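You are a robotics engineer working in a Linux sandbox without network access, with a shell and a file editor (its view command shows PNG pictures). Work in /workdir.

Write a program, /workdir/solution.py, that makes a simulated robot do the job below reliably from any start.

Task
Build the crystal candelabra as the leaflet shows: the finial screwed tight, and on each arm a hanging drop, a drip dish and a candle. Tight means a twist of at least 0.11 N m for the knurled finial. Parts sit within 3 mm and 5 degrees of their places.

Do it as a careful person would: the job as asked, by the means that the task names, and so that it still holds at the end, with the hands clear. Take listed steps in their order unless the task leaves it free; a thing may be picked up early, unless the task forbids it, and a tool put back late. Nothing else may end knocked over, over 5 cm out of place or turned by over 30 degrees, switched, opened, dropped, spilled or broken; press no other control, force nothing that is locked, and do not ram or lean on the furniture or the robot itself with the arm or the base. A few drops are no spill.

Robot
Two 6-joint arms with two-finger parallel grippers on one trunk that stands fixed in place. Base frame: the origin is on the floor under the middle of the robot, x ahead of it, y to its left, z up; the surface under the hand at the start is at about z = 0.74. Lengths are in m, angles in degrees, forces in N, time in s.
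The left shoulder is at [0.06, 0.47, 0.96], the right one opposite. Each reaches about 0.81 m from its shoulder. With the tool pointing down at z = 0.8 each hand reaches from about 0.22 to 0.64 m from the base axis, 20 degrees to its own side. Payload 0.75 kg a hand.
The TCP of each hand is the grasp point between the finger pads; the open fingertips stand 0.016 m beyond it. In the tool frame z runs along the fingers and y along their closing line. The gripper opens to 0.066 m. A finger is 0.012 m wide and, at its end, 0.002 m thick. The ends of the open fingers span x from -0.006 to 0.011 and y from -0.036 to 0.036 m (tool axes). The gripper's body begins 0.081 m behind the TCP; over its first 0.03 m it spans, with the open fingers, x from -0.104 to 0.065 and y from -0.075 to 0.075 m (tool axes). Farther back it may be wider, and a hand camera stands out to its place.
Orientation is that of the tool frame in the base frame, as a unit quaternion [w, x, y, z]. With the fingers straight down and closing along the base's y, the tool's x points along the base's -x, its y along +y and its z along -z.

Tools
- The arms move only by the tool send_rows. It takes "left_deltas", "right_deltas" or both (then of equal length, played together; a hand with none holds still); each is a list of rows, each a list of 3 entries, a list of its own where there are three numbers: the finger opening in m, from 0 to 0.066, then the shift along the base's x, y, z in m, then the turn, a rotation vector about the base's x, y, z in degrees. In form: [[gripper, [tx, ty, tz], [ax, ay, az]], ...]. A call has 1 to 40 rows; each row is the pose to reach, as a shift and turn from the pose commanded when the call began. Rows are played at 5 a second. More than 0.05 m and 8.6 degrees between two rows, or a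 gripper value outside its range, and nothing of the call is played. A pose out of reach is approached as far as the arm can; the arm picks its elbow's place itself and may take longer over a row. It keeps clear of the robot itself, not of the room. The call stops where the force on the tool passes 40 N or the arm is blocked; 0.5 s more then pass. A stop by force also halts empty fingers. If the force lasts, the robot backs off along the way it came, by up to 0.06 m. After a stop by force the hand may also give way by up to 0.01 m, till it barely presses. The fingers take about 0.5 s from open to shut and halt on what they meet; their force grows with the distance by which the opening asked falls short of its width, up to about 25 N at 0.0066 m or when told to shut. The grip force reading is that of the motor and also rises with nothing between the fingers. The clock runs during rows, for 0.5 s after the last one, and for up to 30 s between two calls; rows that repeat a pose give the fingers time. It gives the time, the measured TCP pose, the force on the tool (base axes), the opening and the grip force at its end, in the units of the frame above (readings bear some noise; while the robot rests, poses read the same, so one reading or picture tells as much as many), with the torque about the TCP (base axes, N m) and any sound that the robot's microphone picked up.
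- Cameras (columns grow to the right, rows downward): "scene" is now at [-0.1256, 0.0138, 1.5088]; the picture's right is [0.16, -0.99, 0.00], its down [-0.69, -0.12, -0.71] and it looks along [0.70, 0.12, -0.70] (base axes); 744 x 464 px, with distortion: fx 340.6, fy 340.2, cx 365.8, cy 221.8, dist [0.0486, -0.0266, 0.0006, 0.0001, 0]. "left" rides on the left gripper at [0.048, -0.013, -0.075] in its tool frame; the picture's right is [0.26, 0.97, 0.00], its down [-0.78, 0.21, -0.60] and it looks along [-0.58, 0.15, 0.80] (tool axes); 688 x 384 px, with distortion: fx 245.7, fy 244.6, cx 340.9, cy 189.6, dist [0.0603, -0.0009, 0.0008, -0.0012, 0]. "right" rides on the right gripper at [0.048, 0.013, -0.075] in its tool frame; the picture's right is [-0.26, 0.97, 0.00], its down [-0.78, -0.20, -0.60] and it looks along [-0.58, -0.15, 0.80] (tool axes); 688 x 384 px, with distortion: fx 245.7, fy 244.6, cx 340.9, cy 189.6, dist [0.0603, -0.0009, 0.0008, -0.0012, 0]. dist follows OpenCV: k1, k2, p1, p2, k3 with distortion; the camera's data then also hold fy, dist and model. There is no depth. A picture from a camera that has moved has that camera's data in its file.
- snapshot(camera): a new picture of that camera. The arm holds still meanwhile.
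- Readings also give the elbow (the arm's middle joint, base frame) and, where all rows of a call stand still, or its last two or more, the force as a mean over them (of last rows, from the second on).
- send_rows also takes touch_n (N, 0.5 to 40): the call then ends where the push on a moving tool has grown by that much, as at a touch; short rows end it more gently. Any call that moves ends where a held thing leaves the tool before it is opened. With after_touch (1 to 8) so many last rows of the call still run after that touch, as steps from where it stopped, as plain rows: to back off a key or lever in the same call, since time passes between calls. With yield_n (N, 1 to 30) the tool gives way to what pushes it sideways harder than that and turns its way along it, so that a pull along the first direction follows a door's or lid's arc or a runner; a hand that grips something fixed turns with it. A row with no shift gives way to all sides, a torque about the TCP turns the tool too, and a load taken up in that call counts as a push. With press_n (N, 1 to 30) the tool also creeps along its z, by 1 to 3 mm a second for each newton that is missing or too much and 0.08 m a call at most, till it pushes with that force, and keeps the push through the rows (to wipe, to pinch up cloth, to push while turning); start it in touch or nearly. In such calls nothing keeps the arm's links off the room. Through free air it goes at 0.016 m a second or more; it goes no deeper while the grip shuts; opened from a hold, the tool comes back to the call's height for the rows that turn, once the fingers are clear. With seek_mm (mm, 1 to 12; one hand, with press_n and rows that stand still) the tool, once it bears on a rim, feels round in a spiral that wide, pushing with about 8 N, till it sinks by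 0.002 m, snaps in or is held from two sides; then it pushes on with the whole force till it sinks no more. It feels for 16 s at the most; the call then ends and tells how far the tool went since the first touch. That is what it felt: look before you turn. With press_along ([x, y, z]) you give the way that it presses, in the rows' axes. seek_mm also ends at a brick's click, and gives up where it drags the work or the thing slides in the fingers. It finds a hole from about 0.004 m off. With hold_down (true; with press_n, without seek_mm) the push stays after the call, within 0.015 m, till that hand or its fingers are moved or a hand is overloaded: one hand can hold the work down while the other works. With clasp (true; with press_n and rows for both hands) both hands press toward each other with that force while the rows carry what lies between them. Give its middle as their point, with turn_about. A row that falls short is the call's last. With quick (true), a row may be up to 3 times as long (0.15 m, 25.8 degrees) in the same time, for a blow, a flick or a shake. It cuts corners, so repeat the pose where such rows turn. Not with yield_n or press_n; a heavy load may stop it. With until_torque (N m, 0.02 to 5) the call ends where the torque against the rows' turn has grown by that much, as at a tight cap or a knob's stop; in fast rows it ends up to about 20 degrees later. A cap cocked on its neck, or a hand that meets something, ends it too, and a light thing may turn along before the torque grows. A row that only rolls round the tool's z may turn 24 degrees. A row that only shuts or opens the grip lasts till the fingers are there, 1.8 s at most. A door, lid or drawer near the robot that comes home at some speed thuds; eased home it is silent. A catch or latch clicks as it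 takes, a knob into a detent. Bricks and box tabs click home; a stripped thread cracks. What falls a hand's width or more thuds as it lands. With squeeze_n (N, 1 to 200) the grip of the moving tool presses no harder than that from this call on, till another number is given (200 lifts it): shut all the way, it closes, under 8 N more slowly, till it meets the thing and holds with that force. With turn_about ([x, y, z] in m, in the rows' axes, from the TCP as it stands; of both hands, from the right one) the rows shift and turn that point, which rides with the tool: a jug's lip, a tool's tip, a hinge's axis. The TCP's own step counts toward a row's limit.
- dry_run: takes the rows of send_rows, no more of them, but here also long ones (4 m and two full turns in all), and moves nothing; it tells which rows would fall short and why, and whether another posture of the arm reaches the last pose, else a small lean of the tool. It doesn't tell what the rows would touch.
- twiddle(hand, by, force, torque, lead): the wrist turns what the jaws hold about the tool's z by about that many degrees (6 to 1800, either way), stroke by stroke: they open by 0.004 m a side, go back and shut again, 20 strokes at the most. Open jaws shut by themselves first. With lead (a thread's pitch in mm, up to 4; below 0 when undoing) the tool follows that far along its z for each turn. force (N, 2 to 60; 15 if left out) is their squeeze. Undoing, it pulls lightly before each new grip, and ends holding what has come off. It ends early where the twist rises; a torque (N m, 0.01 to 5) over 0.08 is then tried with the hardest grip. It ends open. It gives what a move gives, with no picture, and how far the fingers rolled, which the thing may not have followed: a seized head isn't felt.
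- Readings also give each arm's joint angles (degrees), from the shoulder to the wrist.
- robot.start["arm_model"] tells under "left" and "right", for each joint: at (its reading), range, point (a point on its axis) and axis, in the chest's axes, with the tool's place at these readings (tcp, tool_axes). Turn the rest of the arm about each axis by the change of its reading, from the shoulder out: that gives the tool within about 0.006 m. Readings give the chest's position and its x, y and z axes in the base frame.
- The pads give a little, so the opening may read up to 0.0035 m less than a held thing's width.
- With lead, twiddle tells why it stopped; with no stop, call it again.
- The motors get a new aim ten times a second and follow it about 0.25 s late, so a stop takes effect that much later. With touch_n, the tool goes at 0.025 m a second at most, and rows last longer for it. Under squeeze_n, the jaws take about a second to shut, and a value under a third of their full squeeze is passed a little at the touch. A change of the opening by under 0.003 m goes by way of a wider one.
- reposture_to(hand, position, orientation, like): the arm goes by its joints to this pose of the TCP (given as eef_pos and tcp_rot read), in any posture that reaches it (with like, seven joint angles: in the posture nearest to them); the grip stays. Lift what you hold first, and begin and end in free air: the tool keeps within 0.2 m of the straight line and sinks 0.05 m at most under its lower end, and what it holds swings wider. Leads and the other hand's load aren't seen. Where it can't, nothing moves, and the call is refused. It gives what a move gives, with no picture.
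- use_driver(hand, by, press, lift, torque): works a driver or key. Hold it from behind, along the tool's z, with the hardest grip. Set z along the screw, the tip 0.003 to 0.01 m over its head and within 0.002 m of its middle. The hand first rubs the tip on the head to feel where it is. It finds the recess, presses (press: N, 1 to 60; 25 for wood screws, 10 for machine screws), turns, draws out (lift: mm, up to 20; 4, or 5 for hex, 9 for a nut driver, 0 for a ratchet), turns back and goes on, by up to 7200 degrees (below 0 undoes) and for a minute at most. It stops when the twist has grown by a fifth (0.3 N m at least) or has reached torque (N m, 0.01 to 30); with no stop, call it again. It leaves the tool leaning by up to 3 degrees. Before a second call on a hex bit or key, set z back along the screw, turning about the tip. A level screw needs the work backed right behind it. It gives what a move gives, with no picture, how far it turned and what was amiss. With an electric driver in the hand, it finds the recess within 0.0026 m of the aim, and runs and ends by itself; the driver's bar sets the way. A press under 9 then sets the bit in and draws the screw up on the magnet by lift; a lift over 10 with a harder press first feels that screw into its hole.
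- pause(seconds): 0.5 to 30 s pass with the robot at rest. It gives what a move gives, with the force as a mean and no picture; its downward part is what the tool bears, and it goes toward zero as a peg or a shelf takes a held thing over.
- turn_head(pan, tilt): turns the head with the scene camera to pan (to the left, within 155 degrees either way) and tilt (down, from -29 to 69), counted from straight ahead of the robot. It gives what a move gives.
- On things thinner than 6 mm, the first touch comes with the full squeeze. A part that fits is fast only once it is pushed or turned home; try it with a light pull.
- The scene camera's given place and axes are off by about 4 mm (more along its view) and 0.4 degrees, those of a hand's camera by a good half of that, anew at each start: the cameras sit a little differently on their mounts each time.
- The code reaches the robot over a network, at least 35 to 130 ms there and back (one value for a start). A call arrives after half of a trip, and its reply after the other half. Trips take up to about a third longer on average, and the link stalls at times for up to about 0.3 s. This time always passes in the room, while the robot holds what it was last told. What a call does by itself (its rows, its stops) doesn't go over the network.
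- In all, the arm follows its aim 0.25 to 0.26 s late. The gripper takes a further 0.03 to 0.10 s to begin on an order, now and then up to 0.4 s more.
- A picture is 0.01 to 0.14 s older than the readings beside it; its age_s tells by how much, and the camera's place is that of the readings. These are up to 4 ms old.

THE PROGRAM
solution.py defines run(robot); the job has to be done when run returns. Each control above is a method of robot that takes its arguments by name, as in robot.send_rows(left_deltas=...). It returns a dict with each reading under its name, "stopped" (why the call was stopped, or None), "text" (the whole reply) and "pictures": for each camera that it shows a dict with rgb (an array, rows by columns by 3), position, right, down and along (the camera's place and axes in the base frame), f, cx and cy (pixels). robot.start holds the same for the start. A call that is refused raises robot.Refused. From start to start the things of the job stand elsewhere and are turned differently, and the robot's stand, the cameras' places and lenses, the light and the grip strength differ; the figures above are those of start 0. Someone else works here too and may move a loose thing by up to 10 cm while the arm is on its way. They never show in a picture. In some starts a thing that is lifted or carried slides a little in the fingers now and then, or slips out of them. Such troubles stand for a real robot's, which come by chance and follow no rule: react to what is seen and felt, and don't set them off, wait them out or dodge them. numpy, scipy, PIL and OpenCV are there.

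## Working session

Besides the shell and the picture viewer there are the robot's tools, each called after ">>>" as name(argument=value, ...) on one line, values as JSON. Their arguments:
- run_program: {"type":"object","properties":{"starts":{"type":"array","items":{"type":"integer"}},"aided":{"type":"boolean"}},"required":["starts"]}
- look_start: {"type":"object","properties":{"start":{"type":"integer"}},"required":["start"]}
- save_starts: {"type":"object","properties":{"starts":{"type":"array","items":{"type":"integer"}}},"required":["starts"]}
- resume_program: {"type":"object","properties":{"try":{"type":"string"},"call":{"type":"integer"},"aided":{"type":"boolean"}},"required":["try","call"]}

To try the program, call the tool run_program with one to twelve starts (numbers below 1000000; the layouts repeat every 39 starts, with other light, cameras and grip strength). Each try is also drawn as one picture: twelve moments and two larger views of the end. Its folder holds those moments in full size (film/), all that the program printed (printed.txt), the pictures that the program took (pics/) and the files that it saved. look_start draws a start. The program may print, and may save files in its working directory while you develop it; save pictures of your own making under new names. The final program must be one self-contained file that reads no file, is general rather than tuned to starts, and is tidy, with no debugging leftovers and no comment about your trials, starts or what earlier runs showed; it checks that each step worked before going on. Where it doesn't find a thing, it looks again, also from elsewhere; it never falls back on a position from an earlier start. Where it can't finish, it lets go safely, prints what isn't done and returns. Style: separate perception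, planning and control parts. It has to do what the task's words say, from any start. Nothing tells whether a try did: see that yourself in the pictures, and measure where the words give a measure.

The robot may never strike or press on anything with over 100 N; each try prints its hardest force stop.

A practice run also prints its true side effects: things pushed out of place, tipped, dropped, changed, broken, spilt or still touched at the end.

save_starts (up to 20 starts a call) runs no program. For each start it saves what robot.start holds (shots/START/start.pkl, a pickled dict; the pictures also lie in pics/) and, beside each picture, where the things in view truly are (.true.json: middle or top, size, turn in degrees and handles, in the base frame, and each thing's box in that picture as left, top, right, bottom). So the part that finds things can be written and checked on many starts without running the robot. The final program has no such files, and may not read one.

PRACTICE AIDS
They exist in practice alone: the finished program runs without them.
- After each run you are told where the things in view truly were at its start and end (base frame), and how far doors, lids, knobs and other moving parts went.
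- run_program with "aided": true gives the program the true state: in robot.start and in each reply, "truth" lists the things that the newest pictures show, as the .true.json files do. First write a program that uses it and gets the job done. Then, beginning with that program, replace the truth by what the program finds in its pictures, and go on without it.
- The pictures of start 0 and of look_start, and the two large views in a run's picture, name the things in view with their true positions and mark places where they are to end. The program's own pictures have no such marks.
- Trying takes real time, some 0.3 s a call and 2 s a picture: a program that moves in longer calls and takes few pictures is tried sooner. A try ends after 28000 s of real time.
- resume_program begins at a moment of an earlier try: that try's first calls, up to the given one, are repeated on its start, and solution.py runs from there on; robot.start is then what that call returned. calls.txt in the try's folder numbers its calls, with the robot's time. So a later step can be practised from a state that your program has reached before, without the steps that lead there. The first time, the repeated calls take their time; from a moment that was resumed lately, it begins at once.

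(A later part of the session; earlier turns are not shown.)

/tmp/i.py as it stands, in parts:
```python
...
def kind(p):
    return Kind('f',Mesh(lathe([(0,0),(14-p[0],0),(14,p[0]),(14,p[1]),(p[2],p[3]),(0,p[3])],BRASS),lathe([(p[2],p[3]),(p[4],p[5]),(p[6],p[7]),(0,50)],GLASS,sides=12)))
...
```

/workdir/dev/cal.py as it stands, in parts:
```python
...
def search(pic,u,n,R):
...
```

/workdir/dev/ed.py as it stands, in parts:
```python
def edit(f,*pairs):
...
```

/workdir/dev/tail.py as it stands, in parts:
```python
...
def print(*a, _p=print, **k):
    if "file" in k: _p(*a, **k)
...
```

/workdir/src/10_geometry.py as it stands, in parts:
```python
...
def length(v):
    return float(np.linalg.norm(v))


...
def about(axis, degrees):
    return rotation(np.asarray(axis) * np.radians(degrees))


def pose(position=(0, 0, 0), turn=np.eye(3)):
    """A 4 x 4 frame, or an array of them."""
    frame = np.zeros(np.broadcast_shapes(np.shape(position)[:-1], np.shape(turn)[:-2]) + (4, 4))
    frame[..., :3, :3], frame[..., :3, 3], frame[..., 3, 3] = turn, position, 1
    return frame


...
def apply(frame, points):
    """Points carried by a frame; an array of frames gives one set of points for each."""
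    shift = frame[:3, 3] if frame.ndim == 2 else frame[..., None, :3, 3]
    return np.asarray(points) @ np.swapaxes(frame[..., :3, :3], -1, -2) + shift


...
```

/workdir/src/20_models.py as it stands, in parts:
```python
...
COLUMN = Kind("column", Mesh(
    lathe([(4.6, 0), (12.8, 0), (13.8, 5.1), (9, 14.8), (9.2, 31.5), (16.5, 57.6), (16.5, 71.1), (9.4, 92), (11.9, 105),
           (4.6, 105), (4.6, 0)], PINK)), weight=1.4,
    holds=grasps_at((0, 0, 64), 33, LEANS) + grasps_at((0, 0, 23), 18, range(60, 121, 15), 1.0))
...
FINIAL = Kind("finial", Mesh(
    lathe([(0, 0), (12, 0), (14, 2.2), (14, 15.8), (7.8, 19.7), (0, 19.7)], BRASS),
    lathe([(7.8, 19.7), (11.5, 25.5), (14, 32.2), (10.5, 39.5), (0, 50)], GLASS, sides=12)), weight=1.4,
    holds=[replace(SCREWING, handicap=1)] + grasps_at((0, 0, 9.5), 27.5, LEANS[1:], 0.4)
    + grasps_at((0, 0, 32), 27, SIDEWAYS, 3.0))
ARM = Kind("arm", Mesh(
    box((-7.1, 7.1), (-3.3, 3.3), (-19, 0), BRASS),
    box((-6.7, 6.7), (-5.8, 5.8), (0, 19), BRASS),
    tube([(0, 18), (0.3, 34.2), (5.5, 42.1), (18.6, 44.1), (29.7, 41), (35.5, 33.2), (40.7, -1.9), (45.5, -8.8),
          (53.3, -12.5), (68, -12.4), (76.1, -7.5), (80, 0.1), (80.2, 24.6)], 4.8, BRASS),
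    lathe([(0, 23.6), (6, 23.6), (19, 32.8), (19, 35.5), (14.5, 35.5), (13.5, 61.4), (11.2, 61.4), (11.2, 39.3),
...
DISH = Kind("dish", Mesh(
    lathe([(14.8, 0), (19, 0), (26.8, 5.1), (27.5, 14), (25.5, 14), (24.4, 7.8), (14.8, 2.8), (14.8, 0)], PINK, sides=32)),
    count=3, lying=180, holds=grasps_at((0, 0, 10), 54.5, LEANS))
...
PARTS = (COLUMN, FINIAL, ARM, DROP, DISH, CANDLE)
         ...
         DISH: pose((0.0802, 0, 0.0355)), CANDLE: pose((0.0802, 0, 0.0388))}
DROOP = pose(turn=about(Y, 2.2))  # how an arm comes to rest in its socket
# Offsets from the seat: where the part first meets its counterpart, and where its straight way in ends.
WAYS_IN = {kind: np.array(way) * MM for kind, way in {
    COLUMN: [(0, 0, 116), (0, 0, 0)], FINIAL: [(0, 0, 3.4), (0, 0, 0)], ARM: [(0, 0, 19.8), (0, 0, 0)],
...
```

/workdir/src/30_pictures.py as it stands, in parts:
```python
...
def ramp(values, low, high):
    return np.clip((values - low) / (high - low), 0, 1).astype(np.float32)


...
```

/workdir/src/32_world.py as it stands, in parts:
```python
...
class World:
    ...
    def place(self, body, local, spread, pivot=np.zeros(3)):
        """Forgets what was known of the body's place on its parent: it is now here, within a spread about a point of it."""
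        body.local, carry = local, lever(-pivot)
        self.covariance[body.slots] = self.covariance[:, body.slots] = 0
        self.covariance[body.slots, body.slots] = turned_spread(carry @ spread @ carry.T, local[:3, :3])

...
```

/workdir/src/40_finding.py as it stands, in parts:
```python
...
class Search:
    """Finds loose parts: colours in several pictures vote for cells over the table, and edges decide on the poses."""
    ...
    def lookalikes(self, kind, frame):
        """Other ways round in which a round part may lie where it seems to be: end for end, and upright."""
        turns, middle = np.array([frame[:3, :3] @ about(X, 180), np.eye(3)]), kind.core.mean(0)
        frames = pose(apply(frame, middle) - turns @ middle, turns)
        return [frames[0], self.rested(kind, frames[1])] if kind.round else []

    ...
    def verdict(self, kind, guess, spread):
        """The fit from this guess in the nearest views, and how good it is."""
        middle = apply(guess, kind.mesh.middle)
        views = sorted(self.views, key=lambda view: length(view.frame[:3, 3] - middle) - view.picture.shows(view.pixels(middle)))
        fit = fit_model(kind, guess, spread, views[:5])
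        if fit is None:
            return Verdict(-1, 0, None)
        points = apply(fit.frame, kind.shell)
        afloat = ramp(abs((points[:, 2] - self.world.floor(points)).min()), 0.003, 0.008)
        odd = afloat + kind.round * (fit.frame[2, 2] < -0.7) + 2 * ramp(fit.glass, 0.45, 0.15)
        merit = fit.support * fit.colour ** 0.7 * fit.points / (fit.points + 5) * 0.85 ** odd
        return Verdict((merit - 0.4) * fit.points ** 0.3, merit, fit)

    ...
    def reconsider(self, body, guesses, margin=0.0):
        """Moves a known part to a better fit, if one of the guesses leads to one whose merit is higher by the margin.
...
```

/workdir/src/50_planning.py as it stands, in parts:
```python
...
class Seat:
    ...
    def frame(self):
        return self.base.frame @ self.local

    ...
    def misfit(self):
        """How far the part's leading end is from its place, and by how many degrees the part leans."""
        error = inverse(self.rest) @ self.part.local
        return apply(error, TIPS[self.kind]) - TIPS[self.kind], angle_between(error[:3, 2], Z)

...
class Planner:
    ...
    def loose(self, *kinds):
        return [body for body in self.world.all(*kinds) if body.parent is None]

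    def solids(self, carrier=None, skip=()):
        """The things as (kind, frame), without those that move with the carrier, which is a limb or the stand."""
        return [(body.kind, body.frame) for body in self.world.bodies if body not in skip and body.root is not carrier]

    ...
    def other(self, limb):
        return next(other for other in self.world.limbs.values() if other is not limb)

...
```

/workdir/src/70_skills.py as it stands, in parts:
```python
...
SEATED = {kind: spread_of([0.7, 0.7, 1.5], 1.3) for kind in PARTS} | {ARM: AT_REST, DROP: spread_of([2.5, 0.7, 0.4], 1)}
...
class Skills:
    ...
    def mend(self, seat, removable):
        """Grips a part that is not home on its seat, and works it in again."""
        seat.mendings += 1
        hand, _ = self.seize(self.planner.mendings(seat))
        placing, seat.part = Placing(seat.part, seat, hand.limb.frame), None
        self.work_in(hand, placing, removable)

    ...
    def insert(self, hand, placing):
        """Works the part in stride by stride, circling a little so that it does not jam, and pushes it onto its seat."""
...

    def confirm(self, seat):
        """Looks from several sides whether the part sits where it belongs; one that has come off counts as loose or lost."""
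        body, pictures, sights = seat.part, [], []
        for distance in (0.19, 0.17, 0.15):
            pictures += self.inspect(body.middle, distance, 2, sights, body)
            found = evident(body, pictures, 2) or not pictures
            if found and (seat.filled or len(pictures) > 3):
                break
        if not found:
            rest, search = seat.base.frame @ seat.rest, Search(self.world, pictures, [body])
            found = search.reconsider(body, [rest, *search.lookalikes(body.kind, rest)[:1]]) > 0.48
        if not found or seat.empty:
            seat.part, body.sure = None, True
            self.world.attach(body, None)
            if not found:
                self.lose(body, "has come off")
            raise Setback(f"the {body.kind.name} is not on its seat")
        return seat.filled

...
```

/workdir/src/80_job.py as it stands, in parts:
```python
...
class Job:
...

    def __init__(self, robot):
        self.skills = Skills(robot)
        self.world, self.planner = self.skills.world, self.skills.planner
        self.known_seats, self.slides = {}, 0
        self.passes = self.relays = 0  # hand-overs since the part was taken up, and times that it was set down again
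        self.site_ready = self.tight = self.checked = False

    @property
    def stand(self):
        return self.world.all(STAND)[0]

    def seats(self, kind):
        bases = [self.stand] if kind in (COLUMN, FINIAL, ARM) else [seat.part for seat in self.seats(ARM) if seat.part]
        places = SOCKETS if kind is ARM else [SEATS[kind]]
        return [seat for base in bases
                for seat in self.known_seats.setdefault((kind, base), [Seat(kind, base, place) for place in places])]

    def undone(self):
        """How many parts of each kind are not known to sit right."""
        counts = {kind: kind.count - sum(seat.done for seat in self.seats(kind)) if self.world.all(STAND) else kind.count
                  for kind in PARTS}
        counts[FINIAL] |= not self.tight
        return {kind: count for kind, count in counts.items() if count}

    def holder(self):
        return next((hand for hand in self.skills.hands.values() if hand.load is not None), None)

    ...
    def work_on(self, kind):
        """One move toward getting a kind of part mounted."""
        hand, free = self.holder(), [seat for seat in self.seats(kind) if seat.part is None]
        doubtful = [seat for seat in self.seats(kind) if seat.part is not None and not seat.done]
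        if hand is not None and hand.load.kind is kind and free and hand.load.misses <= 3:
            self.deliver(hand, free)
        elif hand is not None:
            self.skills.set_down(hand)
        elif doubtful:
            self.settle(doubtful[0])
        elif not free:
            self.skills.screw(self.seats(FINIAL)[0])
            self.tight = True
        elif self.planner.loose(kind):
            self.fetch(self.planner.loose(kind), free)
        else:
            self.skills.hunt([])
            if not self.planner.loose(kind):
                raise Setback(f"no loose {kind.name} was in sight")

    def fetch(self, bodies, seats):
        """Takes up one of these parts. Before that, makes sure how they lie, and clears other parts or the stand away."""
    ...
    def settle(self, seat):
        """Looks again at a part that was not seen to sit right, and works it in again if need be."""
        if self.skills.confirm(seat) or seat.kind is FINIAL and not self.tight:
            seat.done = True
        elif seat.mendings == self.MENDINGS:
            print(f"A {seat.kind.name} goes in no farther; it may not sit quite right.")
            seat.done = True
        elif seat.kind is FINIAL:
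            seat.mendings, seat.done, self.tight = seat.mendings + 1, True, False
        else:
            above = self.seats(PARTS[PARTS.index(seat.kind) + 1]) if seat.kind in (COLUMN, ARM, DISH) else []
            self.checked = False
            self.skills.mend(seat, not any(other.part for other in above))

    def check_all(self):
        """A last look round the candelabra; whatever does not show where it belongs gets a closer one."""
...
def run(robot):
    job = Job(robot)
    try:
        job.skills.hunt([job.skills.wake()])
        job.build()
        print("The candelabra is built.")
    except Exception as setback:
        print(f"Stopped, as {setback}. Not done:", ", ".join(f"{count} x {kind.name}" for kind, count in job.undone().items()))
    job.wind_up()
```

View /tmp/a.png

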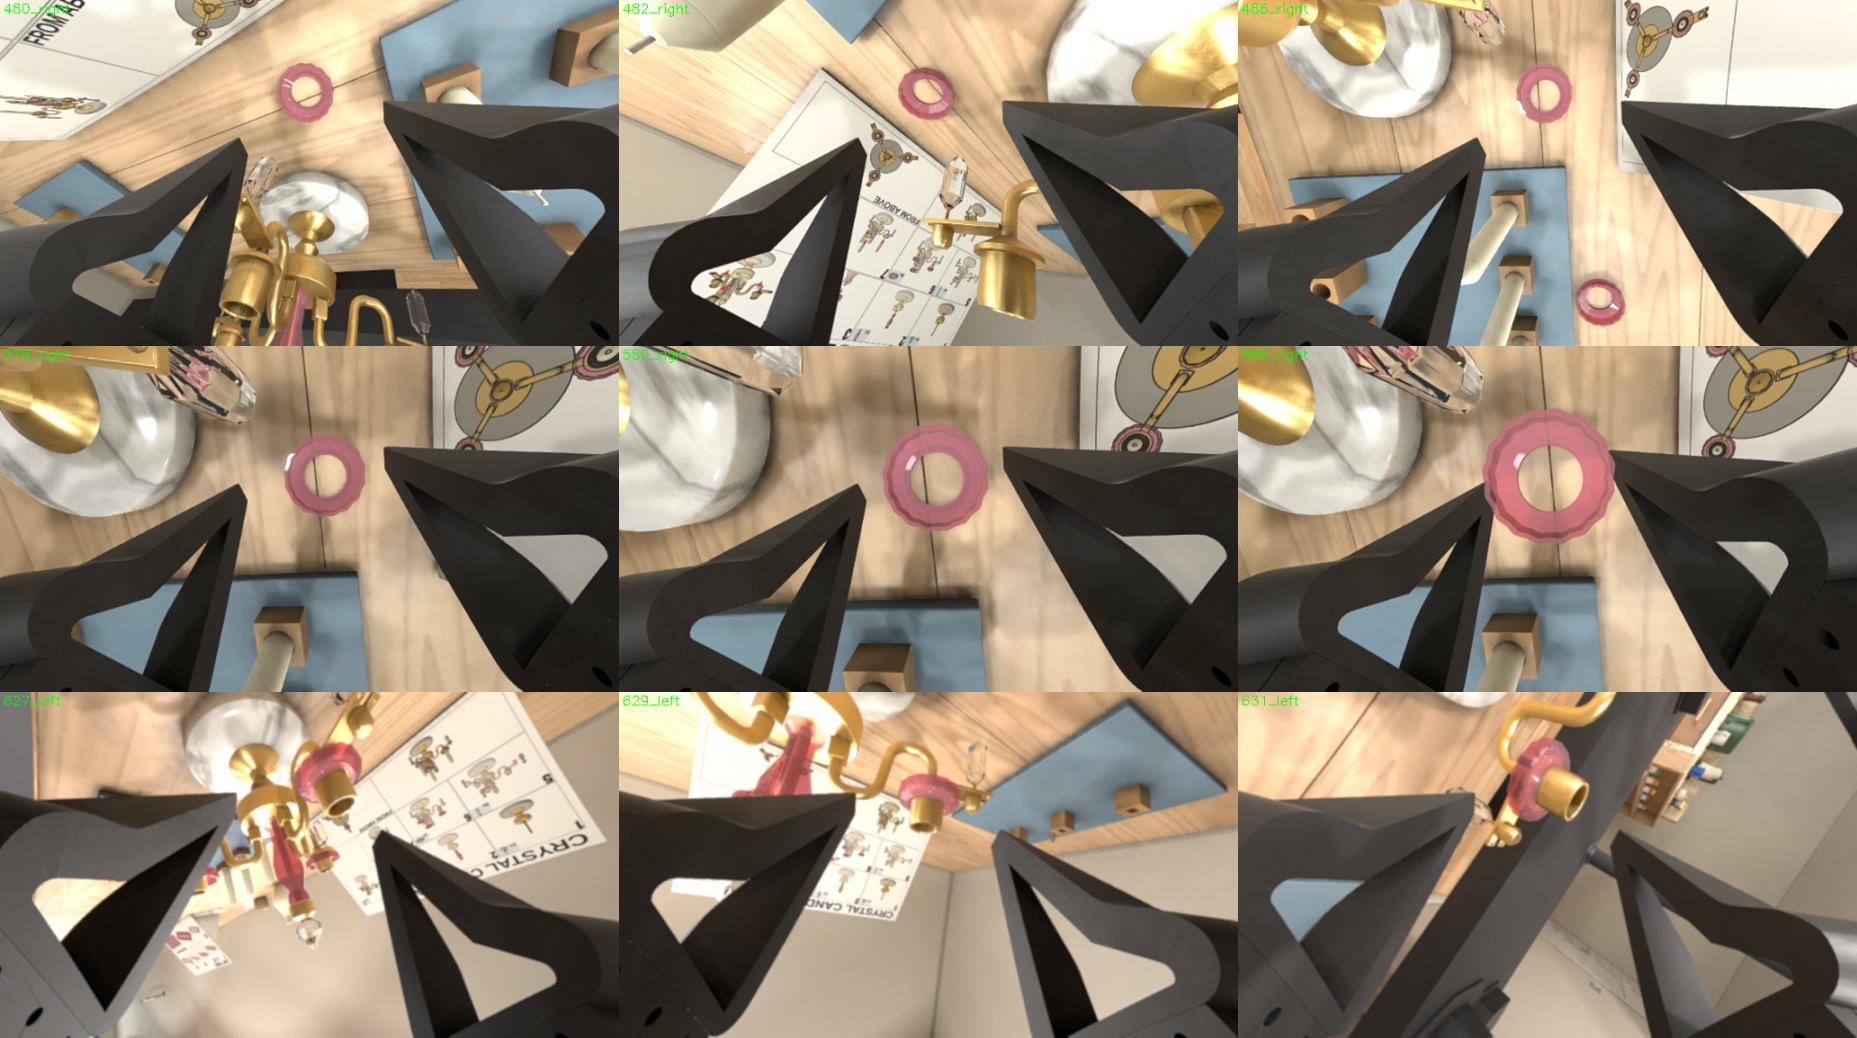

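```bash
cd /workdir; ls runs | tr '\n' ' '; echo; for r in runs/025_* runs/024_*; do echo $r; grep -h "reconsider dish" $r/log.txt | cut -c1-190; done | head -150; cat dev/replay.py; cat dev/x3.py
```

```text
002_start1 004_start11 005_start11 006_start0 007_start1 008_start12 008_start16 008_start24 008_start28 008_start3 008_start31 009_start11 009_start30 010_start11 011_start11 012_start0 012_start13 012_start17 012_start2 012_start20 012_start22 012_start27 012_start33 012_start36 012_start4 012_start6 012_start9 013_start0 013_start2 013_start4 014_start2 014_start4 015_start2 015_start4 016_start2 016_start4 017_start0 017_start2 017_start4 018_start0 018_start2 019_start13 019_start19 019_start2 019_start34 020_start11 020_start13 020_start18 020_start19 020_start2 020_start25 020_start26 020_start30 021_start11 021_start13 021_start19 021_start2 021_start25 021_start26 021_start3 021_start33 021_start4 021_start9 022_start13 022_start14 022_start16 022_start19 022_start2 022_start25 022_start26 022_start3 022_start33 022_start4 022_start6 022_start9 023_start14 023_start19 023_start25 023_start3 023_start39 023_start51 023_start56 023_start59 023_start6 023_start61 023_start68 023_start9 024_start79 024_start81 024_start83 024_start85 024_start86 024_start87 024_start88 024_start93 024_start95 024_start96 024_start98 024_start99 025_start128 025_start140 025_start141 025_start144 025_start145 025_start147 025_start148 025_start149 025_start151 025_start152 025_start153 025_start155 026_start1016 026_start1018 026_start1023 026_start1026 026_start1027 026_start1028 026_start1029 026_start1030 026_start1040 026_start1047 026_start1051 026_start1052 027_start1027 028_start1056 028_start1058 028_start1059 028_start1060 028_start1070 028_start1072 028_start1073 028_start1075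 028_start1078 028_start1080 028_start1082 028_start1083 
runs/025_start128
[493]   reconsider dish21 0.5756784525495275 ['w1.24 m0.58 tilt1', 'w1.19 m0.57 tilt1', 'w1.19 m0.57 tilt1', 'w1.07 m0.57 tilt179', 'w1.04 m0.57 tilt179']
[501]   reconsider dish22 0.5996156559989009 ['w1.44 m0.60 tilt1', 'w1.43 m0.60 tilt1', 'w1.38 m0.59 tilt1', 'w1.15 m0.58 tilt179', 'w1.15 m0.58 tilt179', 'w0.30 m0.44 tilt10']
[507]   reconsider dish23 0.6211926042339359 ['w1.60 m0.62 tilt0', 'w1.59 m0.62 tilt0', 'w1.58 m0.62 tilt0', 'w1.10 m0.57 tilt179', 'w1.06 m0.57 tilt180']
runs/025_start140
[462]   reconsider dish21 0.7069942321363789 ['w2.20 m0.71 tilt0', 'w2.20 m0.71 tilt0', 'w2.17 m0.70 tilt0', 'w1.13 m0.58 tilt180', 'w1.13 m0.58 tilt180']
[469]   reconsider dish22 0.7091741237142848 ['w2.22 m0.71 tilt0', 'w2.20 m0.71 tilt0', 'w2.17 m0.70 tilt0', 'w1.21 m0.59 tilt180', 'w1.12 m0.58 tilt179']
[475]   reconsider dish23 0.7030901246936925 ['w2.17 m0.70 tilt1', 'w2.16 m0.70 tilt1', 'w2.16 m0.70 tilt1', 'w1.15 m0.58 tilt179', 'w1.14 m0.58 tilt179']
[516]   reconsider dish21 0.4019426107487033 ['w0.01 m0.40 tilt62', 'w0.01 m0.40 tilt62']
runs/025_start141
[436]   reconsider dish20 0.6567959619062589 ['w1.84 m0.66 tilt1', 'w1.82 m0.65 tilt1', 'w1.76 m0.65 tilt1', 'w1.03 m0.56 tilt179', 'w0.97 m0.55 tilt179']
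[443]   reconsider dish21 0.6724015313410427 ['w1.96 m0.67 tilt0', 'w1.96 m0.67 tilt0', 'w1.93 m0.67 tilt0', 'w1.03 m0.56 tilt179', 'w0.99 m0.56 tilt179']
[449]   reconsider dish22 0.6025601545280317 ['w1.43 m0.60 tilt35', 'w1.32 m0.59 tilt35', 'w0.75 m0.52 tilt147', 'w0.68 m0.51 tilt147']
[493]   reconsider dish21 0.47957399264321293 ['w0.47 m0.48 tilt3', 'w0.47 m0.48 tilt3', 'w0.46 m0.48 tilt3', 'w0.39 m0.47 tilt3', 'w0.37 m0.46 tilt3']
[496]   reconsider dish21 0.4818302652983092 ['w0.48 m0.48 tilt3', 'w0.46 m0.48 tilt3', 'w0.40 m0.47 tilt3', 'w0.40 m0.47 tilt3', 'w0.38 m0.46 tilt2', 'w0.33 m0.46 tilt3']
runs/025_start144
[501]   reconsider dish20 0.5759598712739012 ['w1.27 m0.58 tilt13', 'w1.24 m0.57 tilt15', 'w1.22 m0.57 tilt15', 'w1.21 m0.57 tilt14', 'w0.89 m0.54 tilt165', 'w0.87 m0.54 tilt165']
[509]   reconsider dish21 0.7243444298242088 ['w2.31 m0.72 tilt0', 'w2.30 m0.72 tilt0', 'w2.22 m0.71 tilt0', 'w1.27 m0.60 tilt179', 'w1.27 m0.60 tilt179']
[517]   reconsider dish22 0.6862751537667432 ['w2.04 m0.69 tilt0', 'w2.03 m0.69 tilt0', 'w1.98 m0.68 tilt0', 'w1.09 m0.57 tilt179', 'w1.06 m0.57 tilt179']
[569]   reconsider dish22 0.5539455567392678 ['w0.93 m0.55 tilt3', 'w0.93 m0.55 tilt3', 'w0.87 m0.54 tilt3', 'w0.79 m0.53 tilt2', 'w0.73 m0.52 tilt3']
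runs/025_start145
[507]   reconsider dish20 0.6637459977333323 ['w1.90 m0.66 tilt1', 'w1.89 m0.66 tilt1', 'w1.87 m0.66 tilt1', 'w1.10 m0.58 tilt179', 'w1.06 m0.57 tilt179']
[513]   reconsider dish21 0.678072239169498 ['w2.00 m0.68 tilt0', 'w1.96 m0.67 tilt0', 'w1.95 m0.67 tilt0', 'w0.93 m0.54 tilt180', 'w0.88 m0.54 tilt180']
[520]   reconsider dish22 0.6921286951013955 ['w2.10 m0.69 tilt0', 'w2.08 m0.69 tilt0', 'w2.07 m0.69 tilt0', 'w1.11 m0.57 tilt180', 'w1.10 m0.57 tilt180', 'w1.05 m0.56 tilt180']
runs/025_start147
[474]   reconsider dish21 0.7107926035698232 ['w2.22 m0.71 tilt1', 'w2.21 m0.71 tilt1', 'w2.19 m0.71 tilt1', 'w1.05 m0.57 tilt180', 'w1.04 m0.56 tilt180']
[481]   reconsider dish22 0.7134447145567857 ['w2.24 m0.71 tilt1', 'w2.20 m0.71 tilt1', 'w2.16 m0.70 tilt1', 'w1.04 m0.57 tilt179', 'w1.04 m0.56 tilt180']
[488]   reconsider dish23 0.6754877261462827 ['w1.94 m0.68 tilt0', 'w1.87 m0.67 tilt0', 'w1.86 m0.66 tilt0', 'w0.65 m0.51 tilt177', 'w0.60 m0.50 tilt177']
runs/025_start148
[33]   reconsider dish21 0.6486746489041223 ['w1.78 m0.65 tilt0', 'w1.77 m0.65 tilt0', 'w1.71 m0.64 tilt0', 'w1.67 m0.63 tilt1', 'w0.95 m0.55 tilt180', 'w0.93 m0.54 tilt179']
[498]   reconsider dish22 0.6796053099497431 ['w2.01 m0.68 tilt1', 'w1.99 m0.68 tilt1', 'w1.98 m0.67 tilt1', 'w1.18 m0.59 tilt179', 'w1.13 m0.58 tilt179']
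[507]   reconsider dish23 0.6627591726140409 ['w1.90 m0.66 tilt1', 'w1.87 m0.66 tilt1', 'w1.85 m0.66 tilt1', 'w1.15 m0.58 tilt179', 'w1.10 m0.57 tilt179']
runs/025_start149
[519]   reconsider dish21 0.7050739173115732 ['w2.17 m0.71 tilt12', 'w2.15 m0.70 tilt12', 'w2.13 m0.70 tilt12', 'w2.10 m0.70 tilt11', 'w1.31 m0.61 tilt167', 'w1.17 m0.59 tilt167']
[526]   reconsider dish22 0.6102593341816741 ['w1.49 m0.61 tilt11', 'w1.49 m0.61 tilt11', 'w1.49 m0.61 tilt11', 'w1.00 m0.56 tilt168', 'w0.93 m0.54 tilt168']
[532]   reconsider dish24 0.6074742875472181 ['w1.49 m0.61 tilt1', 'w1.48 m0.61 tilt1', 'w1.43 m0.60 tilt1', 'w0.95 m0.55 tilt179', 'w0.95 m0.55 tilt180', 'w0.92 m0.55 tilt180']
runs/025_start151
[483]   reconsider dish21 0.7324568500276653 ['w2.39 m0.73 tilt16', 'w2.35 m0.73 tilt16', 'w2.29 m0.72 tilt15', 'w2.27 m0.72 tilt15', 'w2.07 m0.69 tilt13', 'w1.72 m0.64 tilt11']
[489]   reconsider dish22 0.6773792805265864 ['w2.00 m0.68 tilt1', 'w1.97 m0.67 tilt1', 'w1.93 m0.67 tilt1', 'w1.14 m0.58 tilt179', 'w1.08 m0.57 tilt179']
[496]   reconsider dish23 0.6708405168329304 ['w1.95 m0.67 tilt0', 'w1.90 m0.66 tilt0', 'w1.90 m0.66 tilt0', 'w0.99 m0.55 tilt179', 'w0.97 m0.55 tilt180']
runs/025_start152
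[451]   reconsider dish21 0.7675154250315004 ['w2.62 m0.77 tilt19', 'w2.59 m0.76 tilt19', 'w2.58 m0.76 tilt19', 'w1.34 m0.61 tilt161', 'w1.30 m0.61 tilt161']
[457]   reconsider dish22 0.6465523353270779 ['w1.76 m0.65 tilt1', 'w1.72 m0.64 tilt1', 'w1.66 m0.63 tilt1', 'w1.27 m0.58 tilt1', 'w0.76 m0.52 tilt180', 'w0.71 m0.51 tilt180']
[464]   reconsider dish23 0.7572150390786955 ['w2.57 m0.76 tilt0', 'w2.57 m0.76 tilt0', 'w2.55 m0.75 tilt0', 'w2.54 m0.75 tilt0', 'w1.12 m0.58 tilt180', 'w1.12 m0.58 tilt179']
[477]   reconsider dish21 0.5429963920739527 ['w0.87 m0.54 tilt3', 'w0.82 m0.54 tilt4', 'w0.82 m0.53 tilt4', 'w0.78 m0.53 tilt3', 'w0.77 m0.53 tilt4', 'w0.77 m0.53 tilt4']
[480]   reconsider dish21 0.5072801242161061 ['w0.65 m0.51 tilt2', 'w0.63 m0.50 tilt2', 'w0.62 m0.50 tilt2', 'w0.59 m0.50 tilt2', 'w0.57 m0.49 tilt2', 'w0.57 m0.49 tilt2']
[485]   reconsider dish21 0.5427491979486103 ['w0.85 m0.54 tilt2', 'w0.82 m0.54 tilt2', 'w0.82 m0.54 tilt2', 'w0.81 m0.54 tilt2', 'w0.78 m0.53 tilt2', 'w0.71 m0.52 tilt2']
runs/025_start153
[505]   reconsider dish21 0.6878337275867534 ['w2.08 m0.69 tilt1', 'w2.01 m0.68 tilt1', 'w2.00 m0.68 tilt1', 'w1.65 m0.63 tilt2', 'w1.17 m0.58 tilt179', 'w1.15 m0.58 tilt179']
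[512]   reconsider dish22 0.758195720646844 ['w2.51 m0.76 tilt32', 'w2.49 m0.76 tilt32', 'w2.48 m0.75 tilt31', 'w2.39 m0.74 tilt32', 'w1.44 m0.64 tilt149', 'w1.40 m0.63 tilt149']
[519]   reconsider dish23 0.6712818354518676 ['w1.93 m0.67 tilt1', 'w1.83 m0.66 tilt1', 'w1.82 m0.66 tilt1', 'w1.35 m0.59 tilt3', 'w1.11 m0.58 tilt180', 'w1.10 m0.58 tilt180']
[596]   reconsider dish23 0 []
runs/025_start155
runs/024_start79
[515]   reconsider dish21 0.6915708268295098 ['w2.09 m0.69 tilt1', 'w2.09 m0.69 tilt1', 'w2.06 m0.69 tilt1', 'w0.92 m0.55 tilt179', 'w0.90 m0.54 tilt179', 'w0.90 m0.54 tilt179']
[521]   reconsider dish22 0.6886900155894073 ['w2.07 m0.69 tilt1', 'w2.03 m0.68 tilt0', 'w2.00 m0.68 tilt0', 'w1.95 m0.67 tilt2', 'w1.86 m0.66 tilt4', 'w0.93 m0.55 tilt180']
[527]   reconsider dish23 0.7200141870665167 ['w2.29 m0.72 tilt1', 'w2.28 m0.72 tilt1', 'w2.27 m0.72 tilt1', 'w2.25 m0.72 tilt1', 'w0.97 m0.55 tilt179', 'w0.97 m0.55 tilt179']
[547]   reconsider dish22 0.42582132703071435 ['w0.12 m0.43 tilt106', 'w0.12 m0.43 tilt106', 'w0.02 m0.40 tilt108']
[680]   reconsider dish22 0.7032274819375058 ['w2.17 m0.70 tilt0', 'w2.09 m0.69 tilt0', 'w2.08 m0.69 tilt0', 'w0.98 m0.55 tilt180', 'w0.97 m0.55 tilt179']
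runs/024_start81
[688]   reconsider dish21 0.7336530746288281 ['w2.37 m0.73 tilt25', 'w2.37 m0.73 tilt25', 'w2.28 m0.72 tilt23', 'w1.43 m0.63 tilt156', 'w1.40 m0.62 tilt156', 'w0.38 m0.45 tilt16']
[696]   reconsider dish22 0.7000757654172938 ['w2.14 m0.70 tilt1', 'w2.14 m0.70 tilt1', 'w2.14 m0.70 tilt1', 'w1.00 m0.56 tilt180', 'w0.96 m0.55 tilt180']
[705]   reconsider dish23 0.6247614866164288 ['w1.61 m0.62 tilt1', 'w1.57 m0.62 tilt1', 'w1.56 m0.62 tilt1', 'w1.03 m0.56 tilt179', 'w1.01 m0.56 tilt179']
[802]   reconsider dish21 0.6003060749435435 ['w1.44 m0.60 tilt1', 'w1.42 m0.60 tilt1', 'w1.40 m0.59 tilt0', 'w1.15 m0.58 tilt180', 'w1.14 m0.58 tilt180', 'w0.23 m0.43 tilt9']
runs/024_start83
[422]   reconsider dish21 0.699991203543916 ['w2.16 m0.70 tilt12', 'w2.12 m0.70 tilt11', 'w2.01 m0.68 tilt11', 'w2.01 m0.68 tilt11', 'w1.50 m0.63 tilt168', 'w1.40 m0.62 tilt169']
[428]   reconsider dish22 0.6645305572774108 ['w1.88 m0.66 tilt0', 'w1.85 m0.66 tilt0', 'w1.84 m0.66 tilt0', 'w1.61 m0.63 tilt1', 'w0.62 m0.50 tilt179', 'w0.60 m0.49 tilt179']
[435]   reconsider dish23 0.7168076396121913 ['w2.29 m0.72 tilt0', 'w2.28 m0.72 tilt1', 'w2.20 m0.71 tilt0', 'w2.20 m0.71 tilt0', 'w0.79 m0.52 tilt179', 'w0.76 m0.52 tilt180']
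runs/024_start85
[428]   reconsider dish21 0.7367948909736733 ['w2.41 m0.74 tilt1', 'w2.41 m0.74 tilt1', 'w2.39 m0.73 tilt1', 'w1.16 m0.58 tilt180', 'w1.15 m0.58 tilt180']
[434]   reconsider dish22 0.6879365842211427 ['w2.06 m0.69 tilt1', 'w2.06 m0.69 tilt1', 'w2.04 m0.69 tilt1', 'w1.17 m0.58 tilt179', 'w1.16 m0.58 tilt179', 'w1.14 m0.58 tilt179']
[443]   reconsider dish23 0.6462711354296802 ['w1.76 m0.65 tilt1', 'w1.75 m0.64 tilt1', 'w1.73 m0.64 tilt1', 'w1.57 m0.62 tilt4', 'w1.42 m0.63 tilt179', 'w1.40 m0.63 tilt179']
runs/024_start86
[563]   reconsider dish21 0.5967215963423933 ['w1.41 m0.60 tilt1', 'w1.41 m0.60 tilt1', 'w1.40 m0.60 tilt1', 'w0.79 m0.52 tilt179', 'w0.78 m0.52 tilt179']
[570]   reconsider dish22 0.5568952028234376 ['w1.11 m0.56 tilt36', 'w1.10 m0.56 tilt36', 'w0.93 m0.55 tilt145', 'w0.91 m0.54 tilt145']
[576]   reconsider dish23 0.5986572750249475 ['w1.41 m0.60 tilt0', 'w1.34 m0.59 tilt0', 'w1.29 m0.58 tilt0', 'w0.70 m0.51 tilt180', 'w0.70 m0.51 tilt180']
[626]   reconsider dish25 0.6131633657181169 ['w1.52 m0.61 tilt0', 'w1.49 m0.61 tilt0', 'w1.48 m0.61 tilt0', 'w0.75 m0.52 tilt180', 'w0.72 m0.51 tilt180']
[647]   reconsider dish26 0.6046845431692672 ['w1.46 m0.60 tilt0', 'w1.40 m0.60 tilt0', 'w1.39 m0.59 tilt0', 'w0.84 m0.53 tilt180', 'w0.83 m0.53 tilt180', 'w0.81 m0.53 tilt180']
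runs/024_start87
[41]   reconsider dish23 0.6792537879796714 ['w2.00 m0.68 tilt0', 'w1.95 m0.67 tilt0', 'w1.91 m0.67 tilt0', 'w1.02 m0.56 tilt179', 'w1.01 m0.56 tilt180']
[499]   reconsider dish21 0.6484214524547994 ['w1.76 m0.65 tilt0', 'w1.74 m0.65 tilt0', 'w1.71 m0.64 tilt0', 'w0.91 m0.55 tilt177', 'w0.88 m0.54 tilt177']
[505]   reconsider dish22 0.6756944781940011 ['w1.98 m0.68 tilt0', 'w1.94 m0.67 tilt0', 'w1.93 m0.67 tilt0', 'w1.06 m0.57 tilt179', 'w1.05 m0.57 tilt179']
[513]   reconsider dish23 0.5848744300684963 ['w1.32 m0.58 tilt0', 'w1.25 m0.57 tilt0', 'w1.24 m0.57 tilt0', 'w1.12 m0.58 tilt180', 'w1.09 m0.57 tilt180']
[594]   reconsider dish25 0.8440207972270364 ['w2.98 m0.84 tilt0', 'w2.93 m0.84 tilt0', 'w2.90 m0.83 tilt0', 'w0.74 m0.54 tilt178', 'w0.68 m0.53 tilt178']
runs/024_start88
[492]   reconsider dish21 0.6808141708697076 ['w2.01 m0.68 tilt0', 'w1.97 m0.68 tilt0', 'w1.95 m0.67 tilt0', 'w0.97 m0.56 tilt179', 'w0.96 m0.56 tilt180']
[498]   reconsider dish22 0.654395464465211 ['w1.83 m0.65 tilt0', 'w1.82 m0.65 tilt0', 'w1.80 m0.65 tilt0', 'w1.19 m0.58 tilt179', 'w1.18 m0.58 tilt180']
[505]   reconsider dish23 0.6779555881988024 ['w2.00 m0.68 tilt0', 'w1.98 m0.67 tilt0', 'w1.94 m0.67 tilt0', 'w1.17 m0.58 tilt180', 'w1.16 m0.58 tilt180']
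runs/024_start93
[543]   reconsider dish21 0.6701128369013837 ['w1.93 m0.67 tilt0', 'w1.91 m0.67 tilt0', 'w1.89 m0.66 tilt0', 'w1.64 m0.63 tilt3', 'w1.15 m0.58 tilt179', 'w1.12 m0.58 tilt179']
[550]   reconsider dish22 0.6897765524691685 ['w2.09 m0.69 tilt1', 'w2.07 m0.69 tilt1', 'w2.05 m0.68 tilt1', 'w1.36 m0.59 tilt4', 'w1.10 m0.58 tilt178', 'w0.98 m0.56 tilt180']
[556]   reconsider dish23 0.652743326754313 ['w1.81 m0.65 tilt0', 'w1.74 m0.64 tilt0', 'w1.72 m0.64 tilt0', 'w0.94 m0.55 tilt179', 'w0.92 m0.55 tilt180']
runs/024_start95
[507]   reconsider dish21 0.6452066996297637 ['w1.75 m0.65 tilt1', 'w1.74 m0.64 tilt1', 'w1.72 m0.64 tilt1', 'w0.85 m0.54 tilt179', 'w0.82 m0.54 tilt179']
[515]   reconsider dish22 0.6874883187477783 ['w2.07 m0.69 tilt1', 'w2.05 m0.69 tilt1', 'w2.05 m0.69 tilt1', 'w1.19 m0.59 tilt179', 'w1.16 m0.58 tilt180']
[521]   reconsider dish23 0.7070255733098354 ['w2.21 m0.71 tilt0', 'w2.17 m0.70 tilt0', 'w2.17 m0.70 tilt0', 'w1.38 m0.62 tilt180', 'w1.37 m0.61 tilt180']
runs/024_start96
[32]   reconsider dish21 0.7087392512004115 ['w2.21 m0.71 tilt0', 'w2.20 m0.71 tilt0', 'w2.14 m0.70 tilt0', 'w1.16 m0.58 tilt180', 'w1.12 m0.58 tilt180']
[472]   reconsider dish22 0.6607929597508476 ['w1.87 m0.66 tilt1', 'w1.86 m0.66 tilt1', 'w1.83 m0.66 tilt1', 'w1.08 m0.57 tilt179', 'w1.04 m0.57 tilt179']
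[479]   reconsider dish23 0.659388481826872 ['w1.87 m0.66 tilt0', 'w1.86 m0.66 tilt0', 'w1.77 m0.65 tilt0', 'w1.13 m0.58 tilt179', 'w1.12 m0.58 tilt179']
runs/024_start98
[33]   reconsider dish21 0.651720863960703 ['w1.80 m0.65 tilt1', 'w1.79 m0.65 tilt1', 'w1.78 m0.65 tilt1', 'w0.91 m0.54 tilt179', 'w0.90 m0.54 tilt180']
[503]   reconsider dish21 0.6933838528652295 ['w2.11 m0.69 tilt1', 'w2.09 m0.69 tilt1', 'w2.07 m0.69 tilt1', 'w1.01 m0.56 tilt179', 'w0.98 m0.55 tilt180']
[511]   reconsider dish22 0.6811124820155656 ['w2.01 m0.68 tilt1', 'w2.01 m0.68 tilt1', 'w1.98 m0.68 tilt1', 'w1.94 m0.67 tilt1', 'w1.05 m0.57 tilt179', 'w1.03 m0.56 tilt180']
[517]   reconsider dish23 0.6540146184116734 ['w1.82 m0.65 tilt1', 'w1.81 m0.65 tilt1', 'w1.71 m0.64 tilt1', 'w1.00 m0.56 tilt180', 'w0.98 m0.55 tilt180']
runs/024_start99
[428]   reconsider dish21 0.6538892824768447 ['w1.82 m0.65 tilt1', 'w1.81 m0.65 tilt1', 'w1.77 m0.65 tilt1', 'w0.74 m0.52 tilt180', 'w0.73 m0.52 tilt179']
[434]   reconsider dish22 0.6693664352235699 ['w1.94 m0.67 tilt1', 'w1.90 m0.66 tilt1', 'w1.87 m0.66 tilt2', 'w1.87 m0.66 tilt2', 'w1.02 m0.57 tilt176', 'w0.97 m0.56 tilt178']
[440]   reconsider dish23 0.7073962575509785 ['w2.19 m0.71 tilt0', 'w2.16 m0.70 tilt0', 'w2.14 m0.70 tilt0', 'w1.16 m0.58 tilt180', 'w1.13 m0.58 tilt180']
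[490]   reconsider dish25 0.701309831051405 ['w2.13 m0.70 tilt0', 'w2.11 m0.70 tilt0', 'w2.10 m0.70 tilt0', 'w0.87 m0.54 tilt178', 'w0.86 m0.54 tilt178']
"""python dev/replay.py RUN FROM(checkpoint or 0) TO [picture call numbers] : replays recorded replies offline"""
import sys,os; sys.path.insert(0,'/workdir/dev')
OFFLINE=True
from lib import load_calls,call_picture,mont,NAMES
import glob
for _f in sorted(glob.glob('/workdir/src/[0-9]*.py'))+['/workdir/dev/tail.py']: exec(compile(open(_f).read(),_f,'exec'))
class Done(BaseException): pass
class Fake:
    class Refused(Exception): pass
    def __init__(s,d,count,stop):
        s.C=load_calls(d); s.base=s.C[0][1].get('count',0); s.start=s.C[0][2]; s.count=count; s.stop=stop; s.last=s.start; s.truth={}
    def __getattr__(s,n):
        def f(**k):
            while True:
                s.count+=1
                if s.count>s.stop or s.count-s.base>=len(s.C): raise Done()
                name,args,o=s.C[s.count-s.base]
                if name==n: break
                if name=='snapshot': s.count-=1; return s.last
                if n=='snapshot': s.last=o; s.job.skills.world.set_postures({x:posture_reading(o,x) for x in SIDES})
            if n=='snapshot':
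                c=args['camera']; o=dict(o); o['pictures']={k['camera']:call_picture(None,0,c,o['pictures'][c])}
            else: s.last=o
            return o
        return f
def overlay(view,bodies,scale=2):
    im=cv2.resize(view.picture.rgb[...,::-1],None,fx=scale,fy=scale,interpolation=cv2.INTER_CUBIC)
    for b in bodies:
        if view.may_show(b.kind.mesh,b.frame):
            for u in view.outline(b.kind.mesh,b.frame,b,300).pixels: cv2.circle(im,tuple(int(a) for a in ((u+0.5)*scale-0.5)*4),int(2*scale),(0,0,255) if b.misses else (0,160,0),-1,cv2.LINE_AA,2)
    im=im[::-1,::-1].copy() if view.picture.camera!='scene' else im
    cv2.putText(im,str(REC.count),(5,40),0,1.4,(255,0,0),3); return im
IMS=[]; WANT=[]
def HOOK(w,p):
    if REC.count in WANT or WANT==[0]: IMS.append(overlay(w.view(p),w.bodies))
def load(d,name):
    global REC
    REC=Fake(d,int(str(name).lstrip('s')),10**6)
    REC.job=_U(open(f'/workdir/runs/{d}/ck/{name}.pkl','rb')).load(); return REC.job
def replay(d,start,stop,x=None):
    global REC
    REC=Fake(d,start,stop)
    try:
        if x:
            exec(open(f'/workdir/dev/{x}.py').read().replace('REC = Rec(robot)','pass').replace('job = Job(REC);','job = REC.job = Job(REC);'),globals()); run(REC); return REC.job
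        if start: REC.job=job=_U(open(f'/workdir/runs/{d}/ck/{start}.pkl','rb')).load()
        else: REC.job=job=Job(REC); job.skills.hunt([job.skills.wake()])
        steps(job)
    except Done: pass
    return REC.job
if __name__=='__main__':
    WANT=[int(a) for a in sys.argv[4:]]
    job=replay(sys.argv[1],int(sys.argv[2]),int(sys.argv[3]))
    if IMS: mont(IMS[-12:],1 if len(IMS)<2 else 2 if len(IMS)<7 else 3,scale=1 if len(IMS)<2 else 0.6 if len(IMS)<7 else 0.42)
```

```bash
cd /workdir; grep -h "seated? dish" runs/02[45]_*/log.txt | sed 's/.*\[\(.*\), \(.*\), \(.*\)\] lean \([0-9.]*\).*/\3 \4/' | sort -n | awk '{a[NR]=$0} END{print NR; for(i=1;i<=5;i++)print a[i]; print "..."; print a[int(NR/2)]; for(i=NR-4;i<=NR;i++)print a[i]}'
python - <<'E'
import sys; sys.path.insert(0,'dev')
from ed import edit
edit('src/20_models.py',('''DROOP = pose(turn=about(Y, 2.2))  # how an arm comes to rest in its socket
''','''DROOP = pose(turn=about(Y, 2.2))  # how an arm comes to rest in its socket
UPENDED = pose(0.005 * Z, about(X, 180))  # how a dish lies on its seat if it is upside down
'''))
edit('src/40_finding.py',('''        odd = afloat + kind.round * (fit.frame[2, 2] < -0.7) + 2 * ramp(fit.glass, 0.45, 0.15)
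''','''        on_its_head = kind.round and fit.frame[2, 2] < -0.7
        odd = afloat + on_its_head * (2 - afloat) + 2 * ramp(fit.glass, 0.45, 0.15)
'''))
edit('src/50_planning.py',('''    @property
    def empty(self):
''','''    @property
    def upended(self):
        """A dish looks much the same both ways up, but sinks far below its seat when it is upside down."""
        return self.kind is DISH and self.misfit[0][2] < -0.0045

    @property
    def empty(self):
'''),('''    def solids(self, carrier=None, skip=()):
''','''    def perched(self, seats):
        """The loose parts that lie on these seats, and so bar them."""
        return [body for seat in seats for body in self.loose(seat.kind)
                if length(body.middle - apply(seat.frame, seat.kind.mesh.middle)) < 0.05]

    def solids(self, carrier=None, skip=()):
'''))
edit('src/70_skills.py',('''    def confirm(self, seat):
''','''    def confirm(self, seat, removable):
'''),('''            rest, search = seat.base.frame @ seat.rest, Search(self.world, pictures, [body])
            found = search.reconsider(body, [rest, *search.lookalikes(body.kind, rest)[:1]]) > 0.48
''','''            rest, search = seat.base.frame @ seat.rest, Search(self.world, pictures, [body])
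            others = [rest @ UPENDED] if body.kind is DISH else search.lookalikes(body.kind, rest)[:1]
            found = search.reconsider(body, [rest, *others]) > 0.48
        if removable and seat.upended:
            self.world.place(body, seat.rest @ UPENDED, SEATED[DISH])
'''))
edit('src/80_job.py',('''            self.fetch(self.planner.loose(kind), free)
''','''            self.fetch(self.planner.perched(free) or self.planner.loose(kind), free)
'''),('''        if self.skills.confirm(seat) or seat.kind is FINIAL and not self.tight:
            seat.done = True
        elif seat.mendings == self.MENDINGS:
            print(f"A {seat.kind.name} goes in no farther; it may not sit quite right.")
            seat.done = True
''','''        above = self.seats(PARTS[PARTS.index(seat.kind) + 1]) if seat.kind in (COLUMN, ARM, DISH) else []
        removable = not any(other.part for other in above)
        if self.skills.confirm(seat, removable) or seat.kind is FINIAL and not self.tight or seat.mendings == self.MENDINGS:
            seat.done = True
'''),('''            above = self.seats(PARTS[PARTS.index(seat.kind) + 1]) if seat.kind in (COLUMN, ARM, DISH) else []
            self.checked = False
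            self.skills.mend(seat, not any(other.part for other in above))
''','''            self.checked = False
            self.skills.mend(seat, removable)
'''),('''    def holder(self):
''','''    def given_up(self):
        """The seats whose parts stay amiss after all the mendings allowed."""
        return [seat for kind in PARTS for seat in self.seats(kind) if seat.mendings == self.MENDINGS and not seat.filled]

    def holder(self):
'''),('''        print("The candelabra is built.")
''','''        amiss = ", ".join(f"a {seat.kind.name}" for seat in job.given_up())
        print(f"All parts are mounted, but not done: {amiss} would not sit right." if amiss else "The candelabra is built.")
'''))
E
for r in 025_start141 025_start152 024_start85 024_start99 024_start83 025_start140; do echo $r; grep -n "examine dish\|> take\|checkpoint\|> pass_on\|> put" runs/$r/log.txt | grep -A8 "examine dish" | tail -9 | cut -c1-150; done; cat dev/x3.py; cat dev/x4.py | head -30
```

```text
140
-0.7 0.9
-0.6 0.7
-0.6 0.9
-0.4 0.6
-0.4 0.7
...
-0.1 0.4
0.3 0.8
0.3 0.8
0.3 1.0
0.4 1.0
0.9 3.8
025_start141
475:[443] > examine dish22 cpu144
481:[449] checkpoint
482:[449] > take ['dish20', 'dish21', 'dish22']  cpu147
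492:[459] checkpoint
493:[459] > put right <right c0.4 w54 h0.0 lean75 tool77 at[0.287, 0.108, 0.904]> cpu149
517:[479] checkpoint
518:[479] > take ['dish20', 'dish21']  cpu156
527:[488] checkpoint
528:[488] > put right <right c0.2 w54 h0.0 lean30 tool32 at[0.426, -0.023, 0.909]> cpu158
025_start152
502:[457] > examine dish23 cpu135
508:[464] checkpoint
509:[464] > take ['dish21', 'dish22', 'dish23']  cpu137
519:[473] checkpoint
520:[473] > put right <right c0.2 w54 h0.0 lean31 tool33 at[0.442, -0.003, 0.909]> cpu139
548:[493] checkpoint
549:[493] > take ['dish22', 'dish23']  cpu154
558:[502] checkpoint
559:[502] > put left <left c0.2 w54 h0.0 lean3 tool2 at[0.339, 0.154, 0.908]> cpu155
024_start85
469:[434] > examine dish23 cpu104
475:[443] checkpoint
476:[443] > take ['dish21', 'dish22', 'dish23']  cpu108
485:[452] checkpoint
486:[452] > put right <right c0.2 w54 h0.0 lean16 tool18 at[0.326, -0.032, 0.908]> cpu110
519:[477] checkpoint
520:[477] > take ['dish21', 'dish23']  cpu115
530:[487] checkpoint
531:[487] > put left <left c0.3 w54 h0.0 lean31 tool33 at[0.331, 0.156, 0.909]> cpu116
024_start99
521:[484] > examine dish25 cpu122
527:[490] checkpoint
528:[490] > take ['dish22', 'dish25']  cpu124
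538:[499] checkpoint
539:[499] > put right <right c0.3 w54 h0.0 lean46 tool47 at[0.272, 0.115, 0.909]> cpu125
563:[518] checkpoint
564:[518] > take ['cand16']  cpu131
574:[528] checkpoint
582:[536] checkpoint
024_start83
462:[428] > examine dish23 cpu98
468:[435] checkpoint
469:[435] > take ['dish21', 'dish22', 'dish23']  cpu101
480:[446] checkpoint
481:[446] > put right <right c0.2 w54 h0.0 lean15 tool16 at[0.437, -0.001, 0.908]> cpu102
506:[467] checkpoint
507:[467] > take ['dish22', 'dish23']  cpu108
516:[476] checkpoint
517:[476] > put right <right c0.2 w54 h0.0 lean16 tool17 at[0.28, 0.101, 0.907]> cpu109
025_start140
505:[469] > examine dish23 cpu120
511:[475] checkpoint
512:[475] > take ['dish21', 'dish22', 'dish23']  cpu123
523:[486] checkpoint
524:[486] > put right <right c0.2 w54 h0.0 lean15 tool17 at[0.446, -0.013, 0.909]> cpu125
548:[505] checkpoint
549:[505] > take ['dish21', 'dish22']  cpu130
561:[516] checkpoint
562:[516] > put right <right c0.2 w54 h0.0 lean30 tool32 at[0.304, 0.112, 0.91]> cpu134

def tool_at(side, position, lean, swing=0):
    sign = -handedness(side)
    return pose(np.array(position) * [1, sign, 1], about(Z, sign * swing) @ about(Y, 180 - lean))
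def run(robot):
    global REC
    REC = robot = Rec(robot)
    rig = Rig(robot)
    for side, hand in rig.hands.items():
        hand.follow([np.clip(hand.limb.joints - [0, 25, 0, 0, 0, 0], JOINT_LOW, JOINT_HIGH)], free=False)
        hand.jump(parked(side))
    random = np.random.default_rng(0); data = []
    W = np.array([1, 1, 1, 1, -1, 1]); V = np.array([1, 1, -1, 1, -1, 1])
    for spots in ([((0.42, 0.14, 1.06), 15, -40), ((0.42, 0.4, 1.0), 0, 0)], [((0.35, 0.4, 0.98), 0, 0), ((0.45, -0.02, 1.06), 60, -50)]):
        for (side, hand), spot in zip(rig.hands.items(), spots):
            hand.follow([joints_for(side, tool_at(side, *spot))[0]], free=False)
        base = {side: hand.limb.joints for side, hand in rig.hands.items()}
        for k in range(7):
            for m in range(6):
                rows, goals = {}, {}
                for side, hand in rig.hands.items():
                    g = goals[side] = base[side] + random.uniform(-0.25, 0.25, 6)
                    bias, b = hand.friction.values(base[side]); c = g - bias
                    if m == 0: cs = [c + b * np.sign(g - hand.limb.joints)] * 3
                    if m in (1, 2, 3):
                        back, n = {1: (0.6, 2), 2: (0.6, 5), 3: (0.35, 1)}[m]
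                        cs = [c - W * (back + b)] * 2 + [c + W * (0.8 * b - back)] + [c + W * (b - back * (1 - (i + 1) / n)) for i in range(n)] + [c + W * b] * 2
                    if m == 4: cs = [c + V * (b * 0.7 + a) * (-1) ** i for i, a in enumerate(np.linspace(0.7, 0, 9))]
                    if m == 5: cs = [c + V * (b * 0.7 + a) * (-1) ** i for i, a in enumerate(np.linspace(0.55, 0, 5)) for _ in range(2)]
                    cs = cs + [c]
```

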